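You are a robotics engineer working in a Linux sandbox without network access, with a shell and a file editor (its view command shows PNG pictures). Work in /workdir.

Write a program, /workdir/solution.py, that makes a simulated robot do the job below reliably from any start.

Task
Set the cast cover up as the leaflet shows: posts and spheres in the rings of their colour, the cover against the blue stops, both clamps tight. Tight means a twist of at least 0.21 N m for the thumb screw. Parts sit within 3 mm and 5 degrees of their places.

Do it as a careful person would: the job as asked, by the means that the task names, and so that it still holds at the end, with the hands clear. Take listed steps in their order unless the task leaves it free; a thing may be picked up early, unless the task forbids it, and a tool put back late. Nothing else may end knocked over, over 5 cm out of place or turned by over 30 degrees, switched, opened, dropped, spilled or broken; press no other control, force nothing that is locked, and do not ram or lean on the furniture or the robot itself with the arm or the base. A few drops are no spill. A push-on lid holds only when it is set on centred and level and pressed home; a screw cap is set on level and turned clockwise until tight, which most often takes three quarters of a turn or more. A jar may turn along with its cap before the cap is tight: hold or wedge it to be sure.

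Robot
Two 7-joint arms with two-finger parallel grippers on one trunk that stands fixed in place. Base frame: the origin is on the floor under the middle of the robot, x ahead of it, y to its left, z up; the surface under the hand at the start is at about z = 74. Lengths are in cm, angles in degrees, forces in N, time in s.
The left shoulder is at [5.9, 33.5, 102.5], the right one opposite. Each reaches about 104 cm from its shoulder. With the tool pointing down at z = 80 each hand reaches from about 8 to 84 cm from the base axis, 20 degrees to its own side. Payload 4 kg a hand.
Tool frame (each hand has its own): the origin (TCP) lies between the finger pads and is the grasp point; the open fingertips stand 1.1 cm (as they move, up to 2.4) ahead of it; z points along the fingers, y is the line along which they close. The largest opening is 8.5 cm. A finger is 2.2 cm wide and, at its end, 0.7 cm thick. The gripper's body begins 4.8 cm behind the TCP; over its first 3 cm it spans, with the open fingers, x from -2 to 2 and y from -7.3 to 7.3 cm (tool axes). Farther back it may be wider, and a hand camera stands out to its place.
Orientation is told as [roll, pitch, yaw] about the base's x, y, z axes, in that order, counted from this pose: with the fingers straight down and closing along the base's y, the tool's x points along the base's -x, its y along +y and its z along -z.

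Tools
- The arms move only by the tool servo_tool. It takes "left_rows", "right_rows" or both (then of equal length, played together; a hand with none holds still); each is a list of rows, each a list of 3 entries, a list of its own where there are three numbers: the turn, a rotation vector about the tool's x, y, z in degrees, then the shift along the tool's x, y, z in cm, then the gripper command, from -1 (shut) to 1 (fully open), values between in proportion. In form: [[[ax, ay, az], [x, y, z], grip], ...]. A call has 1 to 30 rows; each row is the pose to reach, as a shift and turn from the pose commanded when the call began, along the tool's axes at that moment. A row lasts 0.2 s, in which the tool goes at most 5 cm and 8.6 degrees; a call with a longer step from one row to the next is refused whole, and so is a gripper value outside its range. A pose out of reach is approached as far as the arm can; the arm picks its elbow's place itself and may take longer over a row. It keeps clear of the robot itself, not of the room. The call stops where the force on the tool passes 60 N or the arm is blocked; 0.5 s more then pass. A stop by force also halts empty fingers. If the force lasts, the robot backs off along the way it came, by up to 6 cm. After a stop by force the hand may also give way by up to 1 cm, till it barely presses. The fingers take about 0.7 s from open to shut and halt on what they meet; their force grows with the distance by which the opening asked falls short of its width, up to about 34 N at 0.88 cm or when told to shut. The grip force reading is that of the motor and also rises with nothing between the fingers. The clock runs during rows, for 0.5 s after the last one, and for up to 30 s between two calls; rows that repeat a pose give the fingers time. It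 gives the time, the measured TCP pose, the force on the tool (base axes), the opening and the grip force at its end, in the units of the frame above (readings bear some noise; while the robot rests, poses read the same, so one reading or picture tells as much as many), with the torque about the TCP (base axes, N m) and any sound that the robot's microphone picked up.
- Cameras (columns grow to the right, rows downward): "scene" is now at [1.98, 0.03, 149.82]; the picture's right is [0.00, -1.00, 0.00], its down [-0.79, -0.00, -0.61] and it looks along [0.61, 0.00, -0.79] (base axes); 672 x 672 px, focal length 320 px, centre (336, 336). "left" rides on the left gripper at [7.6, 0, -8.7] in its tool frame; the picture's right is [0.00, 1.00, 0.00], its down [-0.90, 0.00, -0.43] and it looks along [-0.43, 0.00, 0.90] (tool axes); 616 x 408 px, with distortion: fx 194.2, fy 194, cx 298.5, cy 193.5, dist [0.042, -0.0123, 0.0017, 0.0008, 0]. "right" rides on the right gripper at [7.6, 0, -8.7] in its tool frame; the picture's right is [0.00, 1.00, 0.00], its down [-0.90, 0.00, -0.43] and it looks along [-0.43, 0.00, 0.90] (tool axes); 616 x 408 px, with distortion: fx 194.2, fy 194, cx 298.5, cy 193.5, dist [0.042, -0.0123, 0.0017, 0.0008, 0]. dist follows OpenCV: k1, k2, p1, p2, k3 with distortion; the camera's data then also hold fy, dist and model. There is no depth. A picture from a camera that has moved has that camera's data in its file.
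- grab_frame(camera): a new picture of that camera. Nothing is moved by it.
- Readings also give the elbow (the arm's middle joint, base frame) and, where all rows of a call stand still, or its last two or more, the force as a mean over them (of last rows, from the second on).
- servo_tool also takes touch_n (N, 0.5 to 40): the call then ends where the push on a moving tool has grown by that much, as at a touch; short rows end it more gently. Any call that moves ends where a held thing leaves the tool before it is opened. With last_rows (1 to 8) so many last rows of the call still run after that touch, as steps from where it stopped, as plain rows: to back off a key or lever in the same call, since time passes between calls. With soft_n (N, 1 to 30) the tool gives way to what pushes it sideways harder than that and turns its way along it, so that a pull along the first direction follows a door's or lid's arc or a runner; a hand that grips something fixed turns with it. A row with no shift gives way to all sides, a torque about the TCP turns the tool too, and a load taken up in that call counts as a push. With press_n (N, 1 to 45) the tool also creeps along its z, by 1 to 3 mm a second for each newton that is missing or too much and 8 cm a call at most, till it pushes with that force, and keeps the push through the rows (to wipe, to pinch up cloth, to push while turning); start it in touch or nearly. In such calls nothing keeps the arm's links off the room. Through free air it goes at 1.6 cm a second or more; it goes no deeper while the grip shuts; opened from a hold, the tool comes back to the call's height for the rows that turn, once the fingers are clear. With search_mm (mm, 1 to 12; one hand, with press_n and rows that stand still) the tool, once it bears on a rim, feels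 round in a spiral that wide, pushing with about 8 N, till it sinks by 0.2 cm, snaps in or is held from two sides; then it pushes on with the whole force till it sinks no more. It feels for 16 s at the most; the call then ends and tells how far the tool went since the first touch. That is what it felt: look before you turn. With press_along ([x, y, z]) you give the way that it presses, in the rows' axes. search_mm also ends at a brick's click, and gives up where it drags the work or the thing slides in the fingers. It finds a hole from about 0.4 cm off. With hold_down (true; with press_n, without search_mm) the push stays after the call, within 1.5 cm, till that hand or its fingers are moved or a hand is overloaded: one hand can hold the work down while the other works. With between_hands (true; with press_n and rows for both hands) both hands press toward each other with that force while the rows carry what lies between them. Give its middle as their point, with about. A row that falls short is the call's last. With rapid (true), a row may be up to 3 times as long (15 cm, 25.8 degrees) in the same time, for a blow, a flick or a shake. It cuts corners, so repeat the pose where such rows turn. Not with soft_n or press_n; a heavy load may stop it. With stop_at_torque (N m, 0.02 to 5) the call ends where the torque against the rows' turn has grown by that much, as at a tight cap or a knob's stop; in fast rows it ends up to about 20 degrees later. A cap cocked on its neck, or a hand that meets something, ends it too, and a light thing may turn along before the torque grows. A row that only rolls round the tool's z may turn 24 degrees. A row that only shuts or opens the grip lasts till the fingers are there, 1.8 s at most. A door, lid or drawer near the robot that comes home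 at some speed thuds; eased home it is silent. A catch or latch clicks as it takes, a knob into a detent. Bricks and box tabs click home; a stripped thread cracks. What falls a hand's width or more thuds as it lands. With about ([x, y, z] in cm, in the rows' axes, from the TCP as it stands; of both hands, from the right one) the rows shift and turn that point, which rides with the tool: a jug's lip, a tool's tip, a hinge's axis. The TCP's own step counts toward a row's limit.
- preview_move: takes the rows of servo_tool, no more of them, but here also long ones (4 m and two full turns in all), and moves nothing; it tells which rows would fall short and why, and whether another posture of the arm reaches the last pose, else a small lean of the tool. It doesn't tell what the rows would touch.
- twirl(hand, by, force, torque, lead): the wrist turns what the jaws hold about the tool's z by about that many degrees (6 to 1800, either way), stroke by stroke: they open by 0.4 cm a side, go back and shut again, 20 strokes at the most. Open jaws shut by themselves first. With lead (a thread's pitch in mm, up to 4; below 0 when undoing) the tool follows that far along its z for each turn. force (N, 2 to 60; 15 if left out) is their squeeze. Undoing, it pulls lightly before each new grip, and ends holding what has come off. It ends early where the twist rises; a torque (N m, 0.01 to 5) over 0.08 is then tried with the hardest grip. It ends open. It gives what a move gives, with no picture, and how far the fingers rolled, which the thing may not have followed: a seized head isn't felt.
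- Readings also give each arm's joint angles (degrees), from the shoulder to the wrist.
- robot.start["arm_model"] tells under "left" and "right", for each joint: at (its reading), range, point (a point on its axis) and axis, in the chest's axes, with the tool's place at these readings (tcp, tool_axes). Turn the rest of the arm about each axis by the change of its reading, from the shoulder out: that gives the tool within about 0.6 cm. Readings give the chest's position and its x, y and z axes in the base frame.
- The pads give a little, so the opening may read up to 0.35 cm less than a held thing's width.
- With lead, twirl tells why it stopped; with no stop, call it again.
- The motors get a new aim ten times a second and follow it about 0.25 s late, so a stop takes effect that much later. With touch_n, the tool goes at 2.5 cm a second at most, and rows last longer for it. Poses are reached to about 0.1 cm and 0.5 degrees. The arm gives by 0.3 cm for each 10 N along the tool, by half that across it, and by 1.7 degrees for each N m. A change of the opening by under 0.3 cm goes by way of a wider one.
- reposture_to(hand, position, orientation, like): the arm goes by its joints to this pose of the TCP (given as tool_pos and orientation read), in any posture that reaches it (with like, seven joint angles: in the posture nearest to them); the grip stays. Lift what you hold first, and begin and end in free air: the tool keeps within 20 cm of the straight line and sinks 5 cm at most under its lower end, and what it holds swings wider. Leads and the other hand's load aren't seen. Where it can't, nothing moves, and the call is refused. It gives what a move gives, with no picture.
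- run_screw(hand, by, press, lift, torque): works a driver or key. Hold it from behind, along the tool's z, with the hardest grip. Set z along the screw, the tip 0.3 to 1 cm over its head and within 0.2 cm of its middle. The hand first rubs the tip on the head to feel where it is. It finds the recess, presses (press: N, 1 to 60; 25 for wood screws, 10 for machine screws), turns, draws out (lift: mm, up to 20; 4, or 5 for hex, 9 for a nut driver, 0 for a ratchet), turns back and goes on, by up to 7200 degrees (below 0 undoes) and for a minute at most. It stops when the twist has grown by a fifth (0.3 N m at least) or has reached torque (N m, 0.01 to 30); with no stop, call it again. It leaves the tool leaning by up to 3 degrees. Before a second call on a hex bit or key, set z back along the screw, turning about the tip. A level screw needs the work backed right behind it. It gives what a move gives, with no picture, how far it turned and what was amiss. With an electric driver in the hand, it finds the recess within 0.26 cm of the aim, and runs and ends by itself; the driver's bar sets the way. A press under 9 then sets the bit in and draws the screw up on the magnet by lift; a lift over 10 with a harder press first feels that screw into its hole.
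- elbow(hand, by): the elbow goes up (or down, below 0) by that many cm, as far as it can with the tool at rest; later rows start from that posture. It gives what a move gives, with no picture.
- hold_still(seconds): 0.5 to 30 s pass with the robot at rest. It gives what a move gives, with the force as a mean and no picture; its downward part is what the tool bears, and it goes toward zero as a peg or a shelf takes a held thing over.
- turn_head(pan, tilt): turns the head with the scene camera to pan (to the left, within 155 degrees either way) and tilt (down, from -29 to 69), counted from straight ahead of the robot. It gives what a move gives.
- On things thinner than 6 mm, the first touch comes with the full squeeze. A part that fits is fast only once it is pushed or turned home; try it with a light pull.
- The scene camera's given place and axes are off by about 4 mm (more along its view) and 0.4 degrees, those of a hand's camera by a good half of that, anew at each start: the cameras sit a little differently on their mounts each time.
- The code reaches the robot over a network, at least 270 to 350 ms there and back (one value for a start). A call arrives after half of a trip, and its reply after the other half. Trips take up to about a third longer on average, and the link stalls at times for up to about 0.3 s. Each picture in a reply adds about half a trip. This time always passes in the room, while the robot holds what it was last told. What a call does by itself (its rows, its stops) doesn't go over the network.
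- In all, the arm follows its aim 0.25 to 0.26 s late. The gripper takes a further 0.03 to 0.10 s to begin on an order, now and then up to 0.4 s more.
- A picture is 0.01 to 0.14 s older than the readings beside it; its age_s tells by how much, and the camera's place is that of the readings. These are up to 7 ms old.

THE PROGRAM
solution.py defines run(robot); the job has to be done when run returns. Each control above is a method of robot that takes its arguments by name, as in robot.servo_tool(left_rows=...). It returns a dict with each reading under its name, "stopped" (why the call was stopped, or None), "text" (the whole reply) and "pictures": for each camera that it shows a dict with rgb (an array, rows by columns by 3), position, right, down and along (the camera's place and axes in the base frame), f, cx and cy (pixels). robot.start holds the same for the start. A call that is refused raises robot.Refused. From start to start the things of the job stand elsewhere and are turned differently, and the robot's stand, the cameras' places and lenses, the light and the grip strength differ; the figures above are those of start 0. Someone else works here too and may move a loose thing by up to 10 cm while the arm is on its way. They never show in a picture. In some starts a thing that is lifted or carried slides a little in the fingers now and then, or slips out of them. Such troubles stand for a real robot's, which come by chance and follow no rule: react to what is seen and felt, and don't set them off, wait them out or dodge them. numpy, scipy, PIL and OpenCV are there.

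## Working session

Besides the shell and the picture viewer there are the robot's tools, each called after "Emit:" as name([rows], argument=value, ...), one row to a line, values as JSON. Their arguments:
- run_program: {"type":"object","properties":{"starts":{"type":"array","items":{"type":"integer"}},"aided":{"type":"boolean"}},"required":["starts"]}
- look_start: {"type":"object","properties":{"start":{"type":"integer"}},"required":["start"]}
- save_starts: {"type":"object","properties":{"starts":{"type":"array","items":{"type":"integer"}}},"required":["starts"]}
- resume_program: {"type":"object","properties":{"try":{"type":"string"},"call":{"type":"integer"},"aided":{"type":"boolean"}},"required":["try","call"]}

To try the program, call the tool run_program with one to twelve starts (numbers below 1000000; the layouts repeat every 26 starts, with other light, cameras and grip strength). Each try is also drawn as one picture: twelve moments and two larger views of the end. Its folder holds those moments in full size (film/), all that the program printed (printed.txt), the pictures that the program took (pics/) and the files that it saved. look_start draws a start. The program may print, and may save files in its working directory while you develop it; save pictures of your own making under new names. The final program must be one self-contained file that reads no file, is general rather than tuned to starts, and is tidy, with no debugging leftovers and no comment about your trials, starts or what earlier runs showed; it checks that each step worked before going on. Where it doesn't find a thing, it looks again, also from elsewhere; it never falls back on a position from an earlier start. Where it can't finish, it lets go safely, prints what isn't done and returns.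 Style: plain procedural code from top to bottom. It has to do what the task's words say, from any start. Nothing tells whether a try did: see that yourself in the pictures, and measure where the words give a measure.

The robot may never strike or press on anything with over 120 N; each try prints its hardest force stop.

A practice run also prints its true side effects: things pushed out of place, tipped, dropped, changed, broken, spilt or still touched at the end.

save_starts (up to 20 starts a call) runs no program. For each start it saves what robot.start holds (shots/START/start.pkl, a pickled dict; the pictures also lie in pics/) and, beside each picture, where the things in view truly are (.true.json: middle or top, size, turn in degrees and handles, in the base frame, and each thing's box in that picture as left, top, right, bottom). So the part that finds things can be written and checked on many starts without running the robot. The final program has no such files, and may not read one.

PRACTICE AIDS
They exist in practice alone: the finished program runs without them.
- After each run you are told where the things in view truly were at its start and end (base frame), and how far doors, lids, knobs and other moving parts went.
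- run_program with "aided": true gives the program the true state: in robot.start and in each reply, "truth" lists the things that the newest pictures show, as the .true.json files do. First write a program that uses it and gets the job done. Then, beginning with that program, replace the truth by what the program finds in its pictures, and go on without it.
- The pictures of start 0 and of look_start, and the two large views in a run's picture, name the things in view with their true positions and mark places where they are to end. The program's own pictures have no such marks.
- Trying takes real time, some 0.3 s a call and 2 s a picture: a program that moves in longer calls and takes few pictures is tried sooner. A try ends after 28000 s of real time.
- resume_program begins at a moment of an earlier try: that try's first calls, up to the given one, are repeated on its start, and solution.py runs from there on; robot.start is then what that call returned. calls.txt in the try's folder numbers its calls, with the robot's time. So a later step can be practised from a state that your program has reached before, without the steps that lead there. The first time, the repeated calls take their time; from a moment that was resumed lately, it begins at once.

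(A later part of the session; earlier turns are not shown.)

```bash
cd /workdir; d=$(ls -d runs/* | tail -1); cat $d/printed.txt | cut -c1-260; ls $d/pics/*.png
```

```text
 t 4.3 left [54.66, 10.0, 102.98] [0.3, -29.5, 0.1] F [1.2, -0.3, -0.2] T [-0.01, 0.03, -0.02] w 8.51 0.1 J [4.4, 21.8, -41.8, 96.5, 44.6, 51.8, 114.7] None
  s t 5.6 left [54.63, 9.98, 103.03] [0.2, -29.7, 0.0] F [-0.3, -0.5, -0.9] T [0.03, -0.02, -0.02] w 8.51 0.1 J [4.2, 21.6, -41.9, 96.8, 44.7, 51.5, 114.6] None
  s t 6.9 left [54.63, 9.98, 103.01] [0.2, -29.7, 0.0] F [-0.4, -0.1, -0.3] T [0.02, 0.01, 0.0] w 8.51 0.1 J [4.2, 21.6, -41.9, 96.8, 44.7, 51.5, 114.6] None
  s t 8.2 left [54.63, 9.98, 103.02] [0.2, -29.7, 0.0] F [-0.6, -0.5, 0.2] T [0.0, -0.02, -0.03] w 8.51 0.0 J [4.2, 21.6, -41.9, 96.7, 44.7, 51.5, 114.6] None
(85.3, 1, 101) t 11.1 left [85.29, 1.26, 101.04] [0.1, -44.9, 0.1] F [0.8, -0.2, -0.1] T [0.03, -0.02, 0.02] w 8.51 0.0 J [19.9, 58.0, -30.6, 40.8, 59.8, 53.5, 127.7] None
(85.3, -19, 101) t 13.6 left [85.14, -8.33, 101.33] [-0.1, -45.1, 0.0] F [0.0, 0.2, 0.0] T [-0.01, -0.03, 0.02] w 8.51 0.1 J [35.6, 73.7, -30.4, 1.2, 56.9, 68.5, 142.2] None
(81.7, -19, 92) t 16.3 left [81.52, -8.32, 92.18] [-0.1, -45.2, 0.0] F [0.0, -0.3, -0.3] T [0.02, -0.05, 0.01] w 8.51 0.0 J [31.3, 64.0, -20.8, 41.9, 60.7, 49.5, 114.5] None
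(81.7, 1, 92) t 19.0 left [81.5, 11.63, 92.03] [-0.1, -45.1, 0.0] F [0.0, -0.3, 0.2] T [-0.01, -0.01, 0.02] w 8.51 0.0 J [13.3, 49.1, -16.1, 74.2, 66.5, 27.9, 107.9] None
(78.1, 1, 83) t 21.4 left [77.86, 11.63, 82.91] [0.0, -45.1, 0.0] F [-0.7, -0.1, 0.4] T [-0.03, 0.01, -0.02] w 8.51 0.1 J [23.3, 52.4, 0.5, 85.7, 92.7, 15.8, 70.2] None
(78.1, -9, 83) t 23.8 left [77.99, 1.55, 83.06] [0.0, -45.1, 0.0] F [0.0, 0.0, 0.3] T [0.01, 0.01, -0.02] w 8.51 0.0 J [28.5, 57.4, -7.1, 73.5, 76.0, 27.6, 86.0] None
(78.1, -22, 83) t 26.1 left [78.03, -11.49, 83.2] [0.0, -45.1, 0.0] F [0.2, 1.0, -0.1] T [0.0, 0.0, 0.0] w 8.51 0.0 J [36.5, 68.1, -14.4, 48.5, 65.2, 43.4, 100.2] None
taken
dict_keys(['stopped', 'text', 'taken', 'pictures'])
{'position': array([ 66.55, -11.5 ,  83.99]), 'right': array([ 9.0e-04,  1.0e+00, -1.1e-03]), 'down': array([3.323e-01, 7.000e-04, 9.431e-01]), 'along': array([ 0.9431, -0.0012, -0.3323]), 'f': 194.2, 'cx': 298.5, 'cy': 193.5, 'fy': 194.0, 'dist': array([ 0.04
 t 29.4 left [69.74, 7.64, 97.22] [-0.2, -40.3, -0.1] F [0.2, -0.5, 0.2] T [0.0, -0.02, 0.04] w 8.51 0.1 J [17.6, 36.1, -20.1, 86.8, 59.4, 35.9, 106.8] None
(52, 0, 95) t 31.5 left [51.91, 10.67, 94.63] [-0.2, -0.4, 0.0] F [-0.2, -0.5, 0.0] T [0.0, -0.01, 0.01] w 8.51 0.1 J [3.0, 37.6, -40.0, 81.3, 24.8, 69.6, 134.4] None
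  s t 32.8 left [51.92, 10.67, 94.63] [-0.2, -0.4, 0.1] F [0.4, 0.4, -0.8] T [0.0, -0.03, 0.02] w 8.51 0.1 J [3.0, 37.6, -40.0, 81.1, 24.8, 69.7, 134.4] None
  s t 34.1 left [51.92, 10.67, 94.63] [-0.2, -0.4, 0.1] F [-0.7, -0.5, -0.2] T [0.01, -0.01, 0.01] w 8.51 0.0 J [3.0, 37.6, -40.0, 81.1, 24.8, 69.7, 134.4] None
(52, 0, 90) t 36.1 left [51.79, 10.96, 89.74] [-0.2, -0.4, 0.1] F [0.0, -0.1, -0.3] T [0.0, 0.01, 0.0] w 8.51 0.0 J [3.2, 40.5, -38.5, 86.1, 27.2, 62.5, 132.4] None
  s t 37.5 left [51.78, 10.95, 89.72] [-0.2, -0.4, 0.0] F [0.6, 0.6, 0.1] T [-0.02, -0.03, 0.04] w 8.51 0.1 J [3.2, 40.5, -38.5, 86.1, 27.2, 62.5, 132.4] None
  s t 38.8 left [51.78, 10.95, 89.73] [-0.2, -0.4, 0.0] F [0.2, -0.3, -0.2] T [0.01, 0.01, 0.0] w 8.51 0.1 J [3.2, 40.5, -38.5, 86.1, 27.2, 62.5, 132.4] None
(52.2, 0, 90) t 39.8 left [52.09, 10.82, 89.78] [-0.2, -0.4, 0.1] F [-0.3, 0.9, -1.2] T [0.02, 0.03, 0.0] w 8.51 0.1 J [3.4, 40.8, -38.4, 85.4, 27.2, 62.9, 132.6] None
  s t 41.1 left [52.08, 10.84, 89.78] [-0.2, -0.4, 0.0] F [-0.1, 0.1, 0.9] T [0.03, 0.02, -0.01] w 8.51 0.1 J [3.4, 40.8, -38.4, 85.4, 27.2, 62.9, 132.6] None
  s t 42.4 left [52.08, 10.84, 89.78] [-0.2, -0.4, 0.0] F [-0.5, 0.5, 0.0] T [0.02, 0.01, -0.03] w 8.51 0.1 J [3.4, 40.8, -38.4, 85.4, 27.2, 62.9, 132.6] None
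(52.2, 0.1, 90) t 43.4 left [52.08, 10.84, 89.78] [-0.2, -0.4, 0.0] F [-0.5, -0.5, -0.3] T [-0.01, -0.03, 0.0] w 8.51 0.0 J [3.4, 40.8, -38.4, 85.4, 27.2, 62.9, 132.6] None
  s t 44.8 left [52.08, 10.84, 89.78] [-0.2, -0.4, 0.0] F [0.2, -0.3, -0.1] T [0.01, -0.01, -0.04] w 8.51 0.1 J [3.4, 40.8, -38.4, 85.4, 27.2, 62.9, 132.6] None
  s t 46.1 left [52.08, 10.84, 89.78] [-0.2, -0.4, 0.0] F [0.0, -0.2, -0.1] T [-0.02, 0.01, 0.0] w 8.51 0.1 J [3.4, 40.8, -38.4, 85.4, 27.2, 62.9, 132.6] None
(52.2, 0.1, 89.9) t 47.1 left [52.08, 10.84, 89.78] [-0.2, -0.4, 0.0] F [0.2, -0.2, 0.2] T [0.01, 0.01, 0.01] w 8.51 0.1 J [3.4, 40.8, -38.4, 85.4, 27.2, 62.9, 132.6] None
  s t 48.4 left [52.08, 10.84, 89.78] [-0.2, -0.4, 0.0] F [-0.8, 0.9, 0.0] T [-0.01, -0.02, -0.04] w 8.51 0.0 J [3.4, 40.8, -38.4, 85.4, 27.2, 62.9, 132.6] None
  s t 49.7 left [52.08, 10.84, 89.78] [-0.2, -0.4, 0.0] F [-0.3, 0.4, 0.5] T [0.03, 0.01, -0.02] w 8.51 0.1 J [3.4, 40.8, -38.4, 85.4, 27.2, 62.9, 132.6] None
(40, 30, 90) t 52.1 left [40.11, 40.94, 89.83] [-0.4, -0.5, 0.0] F [-0.1, 1.0, 0.4] T [-0.04, 0.02, 0.02] w 8.51 0.0 J [-52.4, 25.8, -51.8, 116.0, 26.1, 49.9, 166.2] None
  s t 53.5 left [40.13, 40.87, 89.83] [-0.2, -0.4, 0.0] F [-0.5, -0.4, 0.1] T [0.01, 0.01, -0.02] w 8.51 0.0 J [-51.9, 25.8, -51.6, 115.9, 26.1, 50.0, 165.9] None
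  s t 54.8 left [40.13, 40.87, 89.83] [-0.2, -0.4, 0.0] F [-0.6, -0.4, -0.2] T [0.0, 0.03, -0.03] w 8.51 0.0 J [-51.9, 25.8, -51.6, 115.9, 26.1, 50.0, 165.9] None
(65, 20, 90) t 56.8 left [65.09, 30.67, 89.86] [-0.2, 0.0, 0.1] F [0.1, -0.7, -0.9] T [0.01, 0.0, 0.02] w 8.51 0.1 J [-16.4, 51.7, -42.0, 65.0, 32.9, 74.5, 157.4] None
  s t 58.1 left [65.08, 30.67, 89.93] [-0.2, -0.4, 0.1] F [-0.3, 0.8, 0.4] T [-0.02, -0.01, -0.02] w 8.51 0.1 J [-16.6, 51.5, -42.1, 65.5, 33.0, 73.9, 157.3] None
  s t 59.4 left [65.08, 30.67, 89.93] [-0.2, -0.4, 0.0] F [-0.6, 0.4, -0.7] T [-0.02, 0.01, 0.02] w 8.51 0.0 J [-16.6, 51.5, -42.1, 65.5, 33.0, 73.9, 157.3] None
left hand would fall short: row 1 (row 1: joint 7 at its end (1 is at the shoulder); short by 47.7 cm and 0.0 degrees; no clear posture reaches the last pose from here)
{'stopped': None, 'text': 'left hand would fall short: row 1 (row 1: joint 7 at its end (1 is at the shoulder); short by 0.2 cm and 132.0 degrees; another posture of the arm reaches the last pose)', 'left hand would fall short': 'row 1 (row 1: joint 7 at its e
runs/005_start0/pics/000_left.png
runs/005_start0/pics/000_right.png
runs/005_start0/pics/000_scene.png
runs/005_start0/pics/009_left.png
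runs/005_start0/pics/011_left.png
runs/005_start0/pics/014_left.png
runs/005_start0/pics/016_left.png
runs/005_start0/pics/019_left.png
runs/005_start0/pics/021_left.png
runs/005_start0/pics/023_left.png
```

```bash
cd /workdir; python3 - <<'E'
from PIL import Image
d='runs/005_start0/pics/'
o=Image.new('RGB',(1900,1400))
for k,f in enumerate(['009','011','014','016']):
    im=Image.open(d+f+'_left.png').rotate(180).crop((130,70,510,350)).resize((950,700),Image.LANCZOS)
    o.paste(im,(k%2*950,k//2*700))
o.save('v/a.png')
im=Image.open(d+'023_left.png').rotate(180).crop((200,60,616,330)).resize((1664,1080),Image.LANCZOS);im.save('v/b.png')
E
```

```text
(no output)
```

View /workdir/v/a.png

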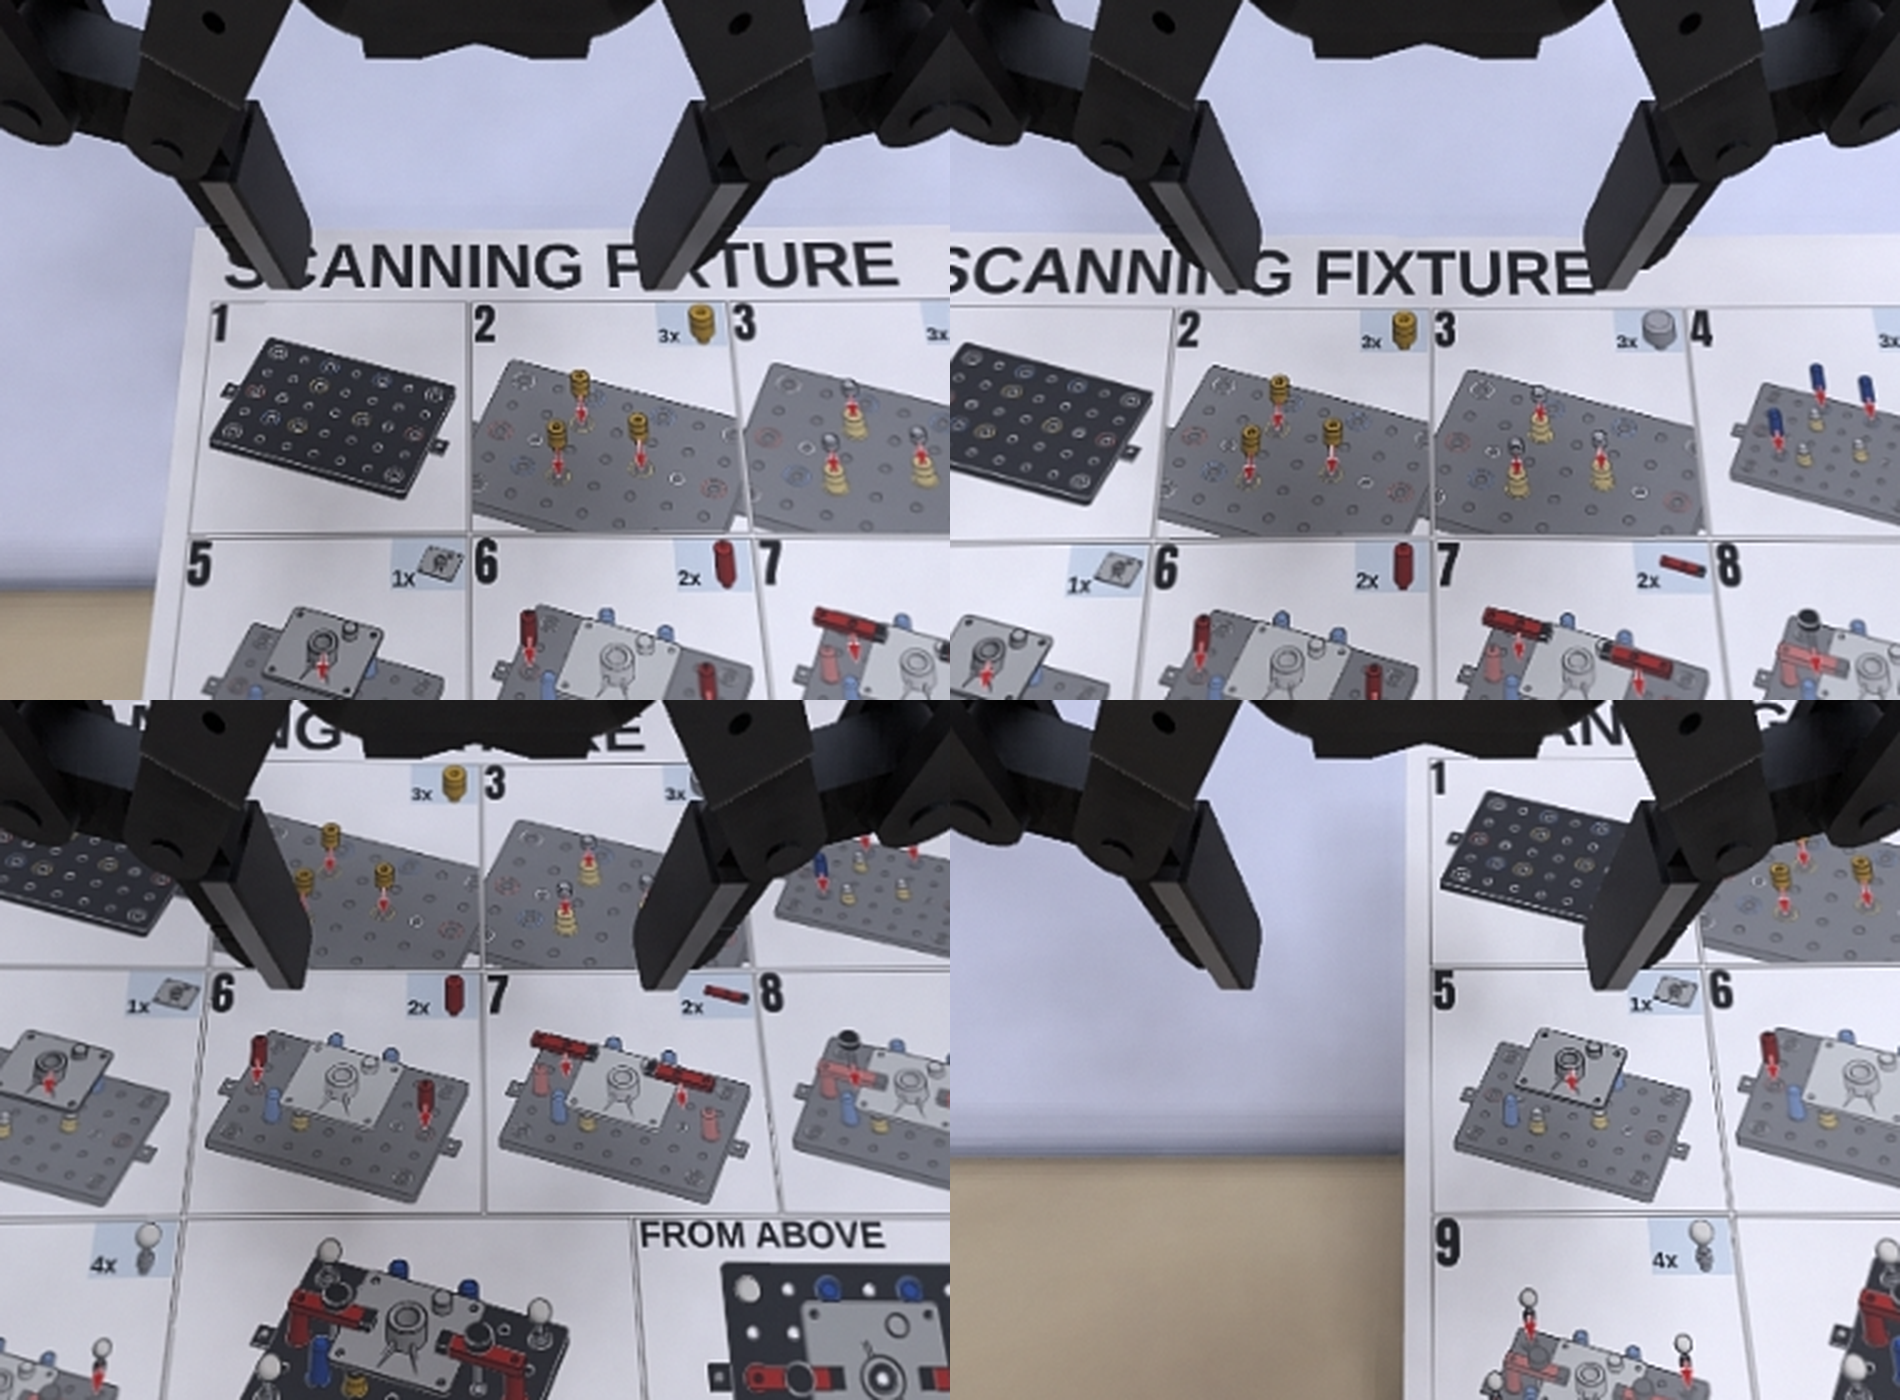

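View /workdir/v/b.png

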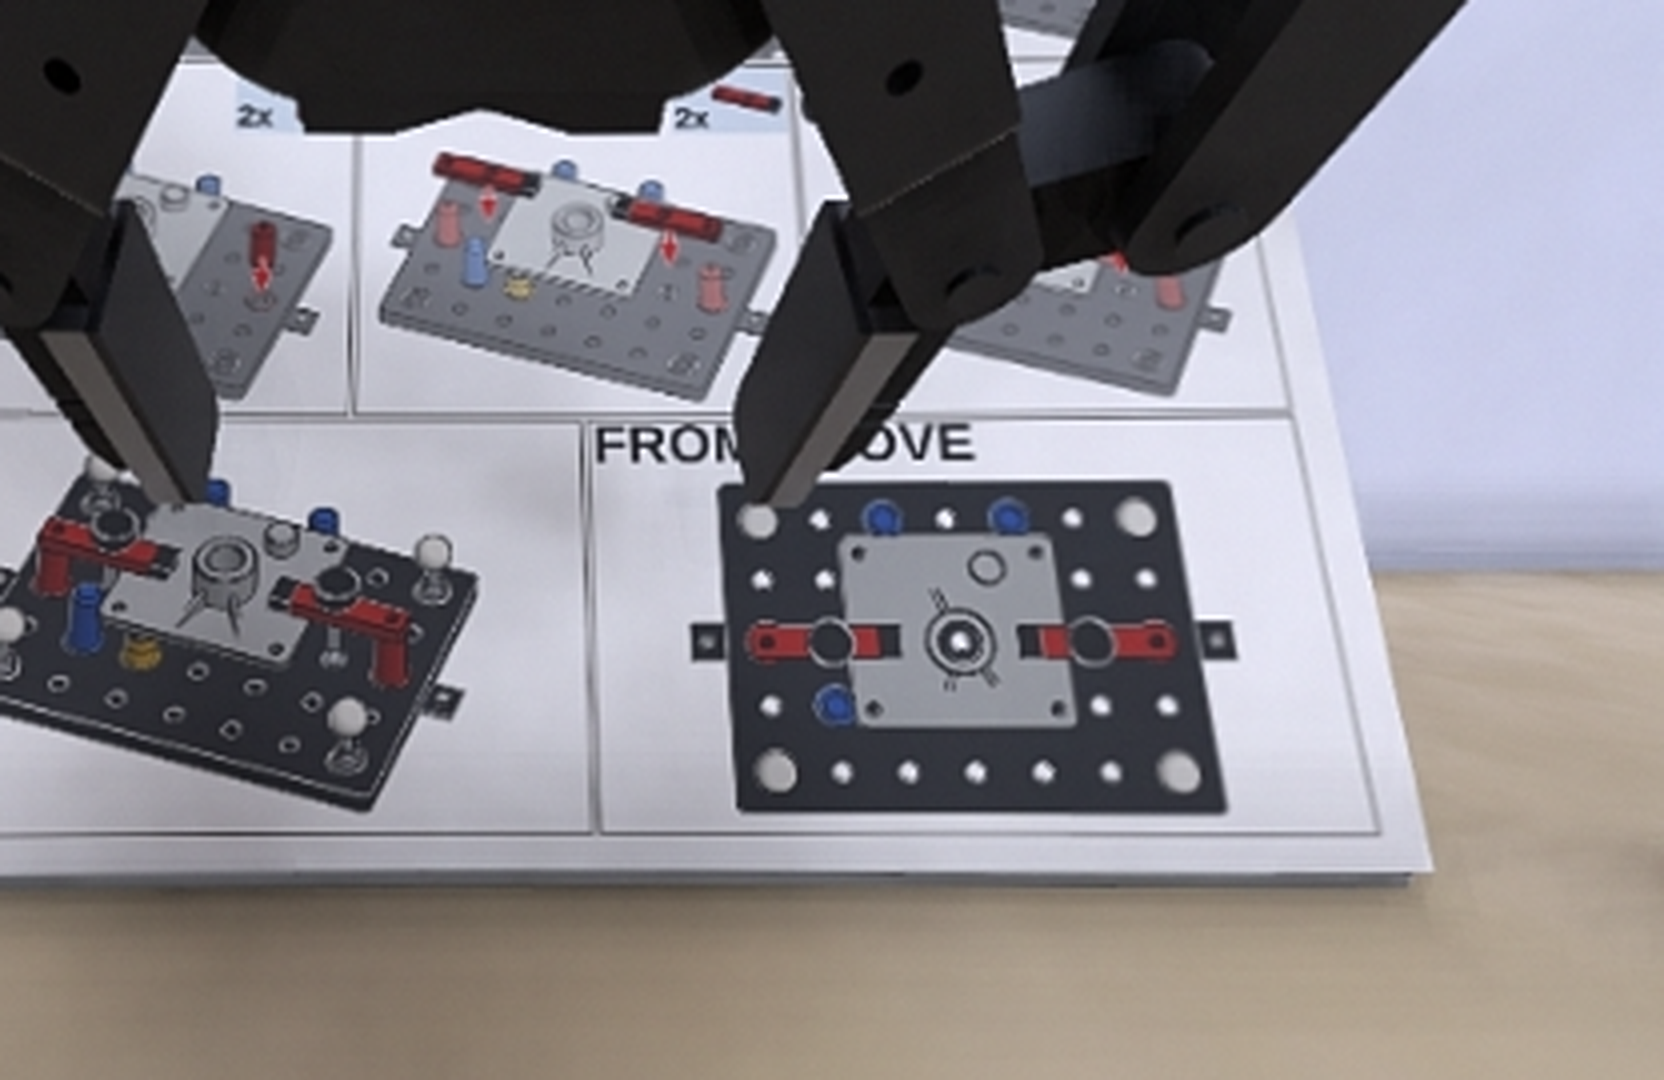

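```bash
cd /workdir; python3 -c "import torch" ; python3 -c "import numba"; python3 -c "import sklearn"; python3 -c "import matplotlib; print('mpl')"; which gcc g++ cc; free -g; cat > dv.py <<'E'
import json,numpy as np,cv2,pickle,glob
from PIL import Image
def load(path):
    path=path.replace('.png','')
    c=json.load(open(path+'.json'))
    for k in ('position','right','down','along','dist'):
        if k in c: c[k]=np.array(c[k],float)
    c['rgb']=np.array(Image.open(path+'.png').convert('RGB'))
    return c
def proj(c,P):
    q=(np.asarray(P,float)-c['position'])@np.stack([c['right'],c['down'],c['along']],1)
    x,y=q[...,0]/q[...,2],q[...,1]/q[...,2]
    if 'dist' in c:
        k1,k2,p1,p2,k3=c['dist']; r2=x*x+y*y; g=1+r2*(k1+r2*(k2+r2*k3))
        x,y=x*g+2*p1*x*y+p2*(r2+2*x*x),y*g+p1*(r2+2*y*y)+2*p2*x*y
    return np.stack([c['f']*x+c['cx'],c.get('fy',c['f'])*y+c['cy']],-1)
def ray(c,uv):
    K=np.array([[c['f'],0,c['cx']],[0,c.get('fy',c['f']),c['cy']],[0,0,1]])
    n=cv2.undistortPointsIter(np.array(uv,float).reshape(-1,1,2),K,c.get('dist',np.zeros(5)),None,None,(3,30,1e-9)).reshape(-1,2)
    return c['along']+n[:,:1]*c['right']+n[:,1:]*c['down']
def onplane(c,uv,z):
    d=ray(c,uv); return c['position']+d*((z-c['position'][2])/d[:,2:])
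def rect(c,o,ex,ey,w,h,res):
    i,j=np.meshgrid((np.arange(w)-w/2)*res,(np.arange(h)-h/2)*res)
    uv=proj(c,np.array(o)+i[...,None]*np.array(ex)+j[...,None]*np.array(ey)).astype(np.float32)
    return cv2.remap(c['rgb'],uv[...,0],uv[...,1],cv2.INTER_CUBIC)
def save(n,a): Image.fromarray(np.ascontiguousarray(a)).save(n)
E
python3 - <<'E'
from dv import *
c=load('runs/004_start0/pics/014_left')
im=rect(c,[52,-3,75.6],[0,-1,0],[-1,0,0],1800,1000,0.05)
for k in range(0,1800,100): cv2.line(im,(k,0),(k,12),(0,255,0),1)
save('v/a.png',im)
for s in range(26):
    d=pickle.load(open(f'shots/{s}/start.pkl','rb')); p=d['pictures']
    print(s,[(k,p[k]['f'],p[k]['cx'],p[k]['cy'],p[k]['rgb'].shape[:2]) for k in p], d['left_tool_pos'],d['right_tool_pos'],d['left_joint angles'][6],d['right_joint angles'][6])
E
```

```text
               total        used        free      shared  buff/cache   available
Mem:               3           0           3           0           0           3
Swap:              0           0           0
0 [('scene', 320.2, 336.0, 336.0, (672, 672)), ('right', 194.2, 298.5, 193.5, (408, 616)), ('left', 194.2, 298.5, 193.5, (408, 616))] [50.7, 19.55, 99.69] [47.89, -25.7, 100.87] 142.4 148.7
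1 [('scene', 287.6, 336.0, 336.0, (672, 672)), ('right', 194.2, 298.5, 193.5, (408, 616)), ('left', 194.2, 298.5, 193.5, (408, 616))] [48.56, 24.38, 100.39] [49.42, -22.63, 103.22] 157.4 139.3
2 [('scene', 265.2, 336.0, 336.0, (672, 672)), ('right', 194.2, 298.5, 193.5, (408, 616)), ('left', 194.2, 298.5, 193.5, (408, 616))] [50.94, 18.89, 101.97] [50.04, -21.18, 101.6] 148.9 141.8
3 [('scene', 294.0, 336.0, 336.0, (672, 672)), ('right', 194.2, 298.5, 193.5, (408, 616)), ('left', 194.2, 298.5, 193.5, (408, 616))] [45.21, 8.43, 105.87] [48.72, -38.04, 106.45] 138.8 -153.5
4 [('scene', 306.1, 336.0, 336.0, (672, 672)), ('right', 194.2, 298.5, 193.5, (408, 616)), ('left', 194.2, 298.5, 193.5, (408, 616))] [44.8, 10.38, 104.44] [56.65, -41.18, 99.29] 138.8 -141.1
5 [('scene', 323.3, 336.0, 336.0, (672, 672)), ('right', 194.2, 298.5, 193.5, (408, 616)), ('left', 194.2, 298.5, 193.5, (408, 616))] [51.69, 47.57, 100.07] [37.4, -3.89, 107.67] -142.8 135.5
6 [('scene', 318.4, 336.0, 336.0, (672, 672)), ('right', 194.2, 298.5, 193.5, (408, 616)), ('left', 194.2, 298.5, 193.5, (408, 616))] [51.62, 35.55, 99.51] [37.38, -4.32, 104.05] -156.7 136.1
7 [('scene', 253.4, 336.0, 336.0, (672, 672)), ('right', 194.2, 298.5, 193.5, (408, 616)), ('left', 194.2, 298.5, 193.5, (408, 616))] [43.66, 14.39, 105.26] [54.51, -31.02, 99.17] 143.5 149.2
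8 [('scene', 298.2, 336.0, 336.0, (672, 672)), ('right', 194.2, 298.5, 193.5, (408, 616)), ('left', 194.2, 298.5, 193.5, (408, 616))] [50.25, 20.6, 98.61] [50.58, -19.9, 102.01] 146.3 141.4
9 [('scene', 322.0, 336.0, 336.0, (672, 672)), ('right', 194.2, 298.5, 193.5, (408, 616)), ('left', 194.2, 298.5, 193.5, (408, 616))] [46.38, 42.19, 102.46] [37.59, -1.86, 104.64] -145.2 134.5
10 [('scene', 251.2, 336.0, 336.0, (672, 672)), ('right', 194.2, 298.5, 193.5, (408, 616)), ('left', 194.2, 298.5, 193.5, (408, 616))] [45.06, 9.27, 108.31] [50.99, -35.07, 102.95] 142.1 -151.7
11 [('scene', 267.3, 336.0, 336.0, (672, 672)), ('right', 194.2, 298.5, 193.5, (408, 616)), ('left', 194.2, 298.5, 193.5, (408, 616))] [45.82, 3.81, 98.32] [49.22, -38.84, 97.92] 135.6 -150.3
12 [('scene', 319.6, 336.0, 336.0, (672, 672)), ('right', 194.2, 298.5, 193.5, (408, 616)), ('left', 194.2, 298.5, 193.5, (408, 616))] [49.08, 23.36, 99.47] [44.13, -12.94, 104.51] 132.2 140.4
13 [('scene', 266.6, 336.0, 336.0, (672, 672)), ('right', 194.2, 298.5, 193.5, (408, 616)), ('left', 194.2, 298.5, 193.5, (408, 616))] [48.67, 24.16, 105.21] [44.64, -11.04, 104.69] 154.6 138.6
14 [('scene', 343.0, 336.0, 336.0, (672, 672)), ('right', 194.2, 298.5, 193.5, (408, 616)), ('left', 194.2, 298.5, 193.5, (408, 616))] [51.68, 16.79, 98.58] [47.37, -26.63, 100.02] 148.6 149.4
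15 [('scene', 273.1, 336.0, 336.0, (672, 672)), ('right', 194.2, 298.5, 193.5, (408, 616)), ('left', 194.2, 298.5, 193.5, (408, 616))] [47.8, 25.86, 107.28] [49.58, -22.34, 105.2] 150.6 141.1
16 [('scene', 254.1, 336.0, 336.0, (672, 672)), ('right', 194.2, 298.5, 193.5, (408, 616)), ('left', 194.2, 298.5, 193.5, (408, 616))] [46.5, 28.17, 106.71] [51.17, -18.3, 99.06] 149.2 140.9
17 [('scene', 284.6, 336.0, 336.0, (672, 672)), ('right', 194.2, 298.5, 193.5, (408, 616)), ('left', 194.2, 298.5, 193.5, (408, 616))] [53.25, 10.76, 101.27] [46.73, -27.76, 106.14] 141.4 139.9
18 [('scene', 322.4, 336.0, 336.0, (672, 672)), ('right', 194.2, 298.5, 193.5, (408, 616)), ('left', 194.2, 298.5, 193.5, (408, 616))] [50.64, 19.68, 103.03] [50.02, -21.3, 105.98] 148.8 145.9
19 [('scene', 299.8, 336.0, 336.0, (672, 672)), ('right', 194.2, 298.5, 193.5, (408, 616)), ('left', 194.2, 298.5, 193.5, (408, 616))] [52.2, 39.96, 99.3] [44.08, -13.15, 105.16] -156.6 139.9
20 [('scene', 294.2, 336.0, 336.0, (672, 672)), ('right', 194.2, 298.5, 193.5, (408, 616)), ('left', 194.2, 298.5, 193.5, (408, 616))] [49.04, 23.48, 104.73] [48.77, -24.04, 101.24] 139.3 141.0
21 [('scene', 340.4, 336.0, 336.0, (672, 672)), ('right', 194.2, 298.5, 193.5, (408, 616)), ('left', 194.2, 298.5, 193.5, (408, 616))] [51.46, 41.71, 98.38] [44.92, -9.86, 103.3] -137.1 138.4
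22 [('scene', 286.7, 336.0, 336.0, (672, 672)), ('right', 194.2, 298.5, 193.5, (408, 616)), ('left', 194.2, 298.5, 193.5, (408, 616))] [53.63, 8.8, 99.06] [48.18, -35.07, 100.84] 141.0 -151.8
23 [('scene', 254.5, 336.0, 336.0, (672, 672)), ('right', 194.2, 298.5, 193.5, (408, 616)), ('left', 194.2, 298.5, 193.5, (408, 616))] [50.26, 20.69, 99.46] [50.86, -19.16, 98.67] 148.9 141.6
24 [('scene', 325.4, 336.0, 336.0, (672, 672)), ('right', 194.2, 298.5, 193.5, (408, 616)), ('left', 194.2, 298.5, 193.5, (408, 616))] [51.22, 36.16, 104.29] [52.7, -13.21, 99.6] -150.0 140.0
25 [('scene', 255.4, 336.0, 336.0, (672, 672)), ('right', 194.2, 298.5, 193.5, (408, 616)), ('left', 194.2, 298.5, 193.5, (408, 616))] [45.77, 29.35, 103.91] [52.46, -14.06, 100.42] 145.2 143.0Traceback (most recent call last):
  File "<string>", line 1, in <module>
    import torch
ModuleNotFoundError: No module named 'torch'
Traceback (most recent call last):
  File "<string>", line 1, in <module>
    import numba
ModuleNotFoundError: No module named 'numba'
Traceback (most recent call last):
  File "<string>", line 1, in <module>
    import sklearn
ModuleNotFoundError: No module named 'sklearn'
Traceback (most recent call last):
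  File "<string>", line 1, in <module>
    import matplotlib; print('mpl')
    ^^^^^^^^^^^^^^^^^
ModuleNotFoundError: No module named 'matplotlib'
which: no gcc in (/usr/local/sbin:/usr/local/bin:/usr/sbin:/usr/bin:/sbin:/bin)
which: no g++ in (/usr/local/sbin:/usr/local/bin:/usr/sbin:/usr/bin:/sbin:/bin)
which: no cc in (/usr/local/sbin:/usr/local/bin:/usr/sbin:/usr/bin:/sbin:/bin)
```

View /workdir/v/a.png

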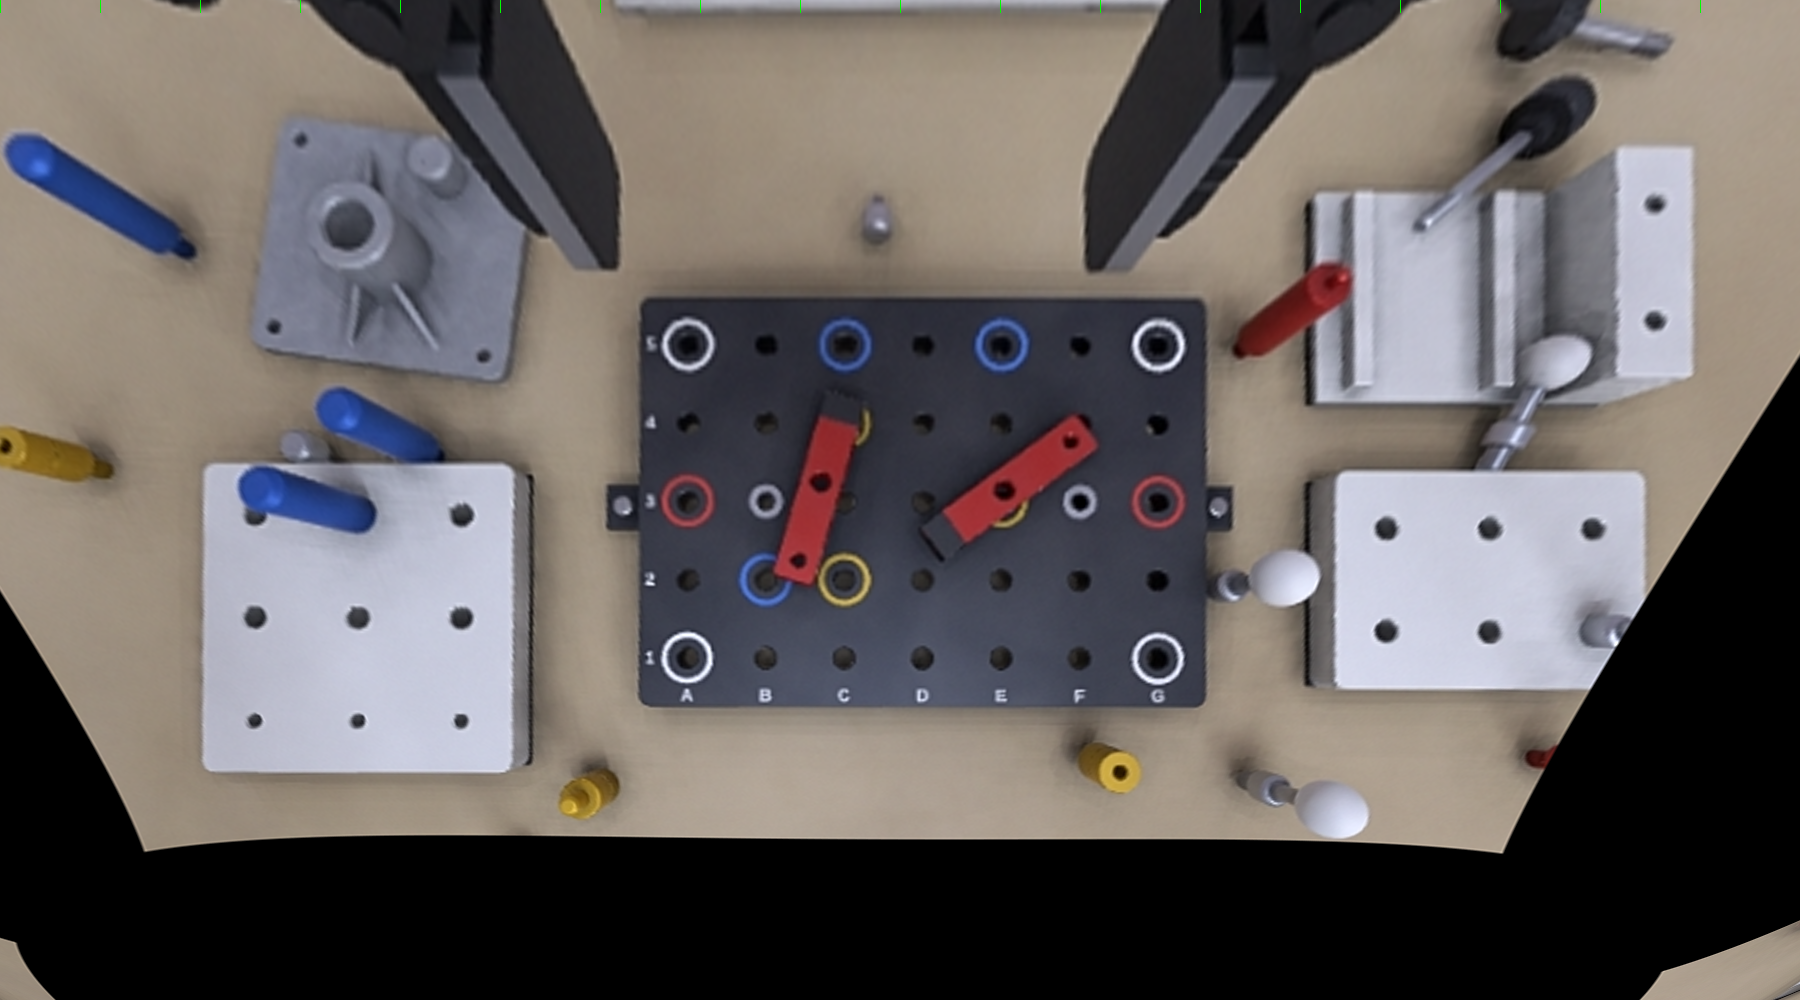

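```bash
cd /workdir; cat > pf.py <<'E'
from dv import *
PITCH=3.9
RINGS={'white':[(2,3),(2,-3),(-2,3),(-2,-3)],'blue':[(-1,2),(2,1),(2,-1)],'gold':[(-1,1),(1,1),(0,-1)],'red':[(0,3),(0,-3)]}
def find_plate(pics):
    res=0.3; xs=np.arange(20,90,res); ys=np.arange(-50,50,res)
    G=np.stack(np.meshgrid(xs,ys,[75.6],indexing='ij'),-1)[:,:,0]
    maps={k:0 for k in list(RINGS)+['dark']}
    for c in pics:
        uv=proj(c,G).astype(np.float32)
        im=cv2.remap(c['rgb'],uv[...,0],uv[...,1],cv2.INTER_LINEAR,borderValue=(120,120,120)).astype(np.float32)
        r,g,b=im.transpose(2,0,1)
        base=cv2.morphologyEx(im.mean(2),cv2.MORPH_OPEN,np.ones((5,5)))
        dark=np.clip((115-base)/25,0,1)
        th=lambda a:np.clip(cv2.morphologyEx(a,cv2.MORPH_TOPHAT,np.ones((5,5)))/50,0,1)*dark
        for k,a in (('white',im.min(2)),('blue',b-r),('gold',g-b),('red',r-g)): maps[k]=maps[k]+th(a)
    ring=np.exp(-((np.hypot(*np.mgrid[-7:8,-7:8])*res-1.2)/0.25)**2).astype(np.float32); ring/=ring.sum()
    resp={k:cv2.filter2D(maps[k],-1,ring) for k in RINGS}
    best=(0,)
    for yaw in np.arange(-45,45,1.0):
        c,s=np.cos(np.radians(yaw)),np.sin(np.radians(yaw)); tot=0
        for k,l in RINGS.items():
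            for i,j in l:
                dx,dy=(c*i-s*j)*PITCH/res,(s*i+c*j)*PITCH/res
                tot=tot+cv2.warpAffine(resp[k],np.float32([[1,0,-dy],[0,1,-dx]]),resp[k].shape[::-1])
        i,j=np.unravel_index(tot.argmax(),tot.shape)
        if tot[i,j]>best[0]: best=(tot[i,j]/1,xs[i],ys[j],yaw)
    return best
if __name__=='__main__':
    alls=pickle.load(open('alls.pkl','rb'));out=[];PL={}
    for s in range(26):
        p=pickle.load(open(f'shots/{s}/start.pkl','rb'))['pictures']
        b=find_plate([p['scene']]); b2=find_plate(list(p.values())); print(s,np.round(b,1),np.round(b2,1)); PL[s]=b2[1:]
        a=np.radians(b2[3]); ex=np.array([np.cos(a),np.sin(a),0]);ey=np.array([-np.sin(a),np.cos(a),0])
        out.append(rect(p['scene'],np.array([b2[1],b2[2],75.6])+ex*8,-ey,-ex,480,280,0.25))
    pickle.dump(PL,open('PL.pkl','wb'))
    out+= [np.median(out,0).astype(np.uint8),np.mean(out,0).astype(np.uint8)]
    save('v/a.png',np.vstack([np.hstack(out[i:i+4]) for i in range(0,28,4)]))
E
time python3 pf.py
```

```text
0 [ 7.2 51.5 -4.4  0. ] [19.5 52.1 -4.1  0. ]
1 [ 8.8 47.   5.8  0. ] [25.5 47.   6.1  0. ]
2 [ 7.  47.3  5.5  0. ] [19.3 47.   5.8  0. ]
3 [ 9.3 51.8 -8.6  0. ] [26.9 52.1 -8.9  0. ]
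4 [ 6.5 52.7 -9.2  0. ] [17.5 51.8 -8.9  0. ]
5 [ 9.4 42.2 11.5  0. ] [21.5 41.9 10.9  0. ]
6 [ 6.8 56.6  6.7  0. ] [19.3 56.9  6.1  0. ]
7 [ 6.6 47.  -8.3  0. ] [18.5 47.  -8.9  0. ]
8 [ 6.7 62.9  5.5  0. ] [20.7 62.   5.5  0. ]
9 [ 7.8 42.5  6.1  0. ] [20.  42.2  6.1  0. ]
10 [ 6.1 56.6 -8.6  0. ] [19.5 56.9 -9.2  0. ]
11 [ 6.  42.5 -8.9  0. ] [19.5 41.9 -8.9  0. ]
12 [ 8.7 47.3  1.3  0. ] [23.8 47.   1.3  0. ]
13 [ 7.1 46.7  1.3  0. ] [23.9 46.7  1.   0. ]
14 [ 7.2 42.8 -4.4  0. ] [16.2 41.9 -3.8  0. ]
15 [ 6.6 57.2  5.8  0. ] [21.4 56.9  5.8  0. ]
16 [ 6.3 47.   6.7  0. ] [21.3 47.   6.1  0. ]
17 [ 7.9 42.5 -4.1  0. ] [21.6 42.2 -4.4  0. ]
18 [ 6.3 52.4  1.   0. ] [23.3 52.1  1.   0. ]
19 [ 7.6 42.5  6.7  0. ] [17.9 42.2  5.8  0. ]
20 [ 8.1 51.8  1.6  0. ] [22.6 52.1  0.7  0. ]
21 [ 8.8 41.9 10.9  0. ] [23.8 41.9 10.9  0. ]
22 [ 7.6 47.3  1.6  0. ] [18.8 47.   1.   0. ]
23 [ 7.  47.  -4.1  0. ] [22.7 47.  -4.1  0. ]
24 [ 7.  57.2 10.6  0. ] [23.3 56.9 10.9  0. ]
25 [ 6.1 52.1  6.7  0. ] [19.4 52.1  6.1  0. ]
real	0m21.170s
user	0m20.981s
sys	0m0.332s
```

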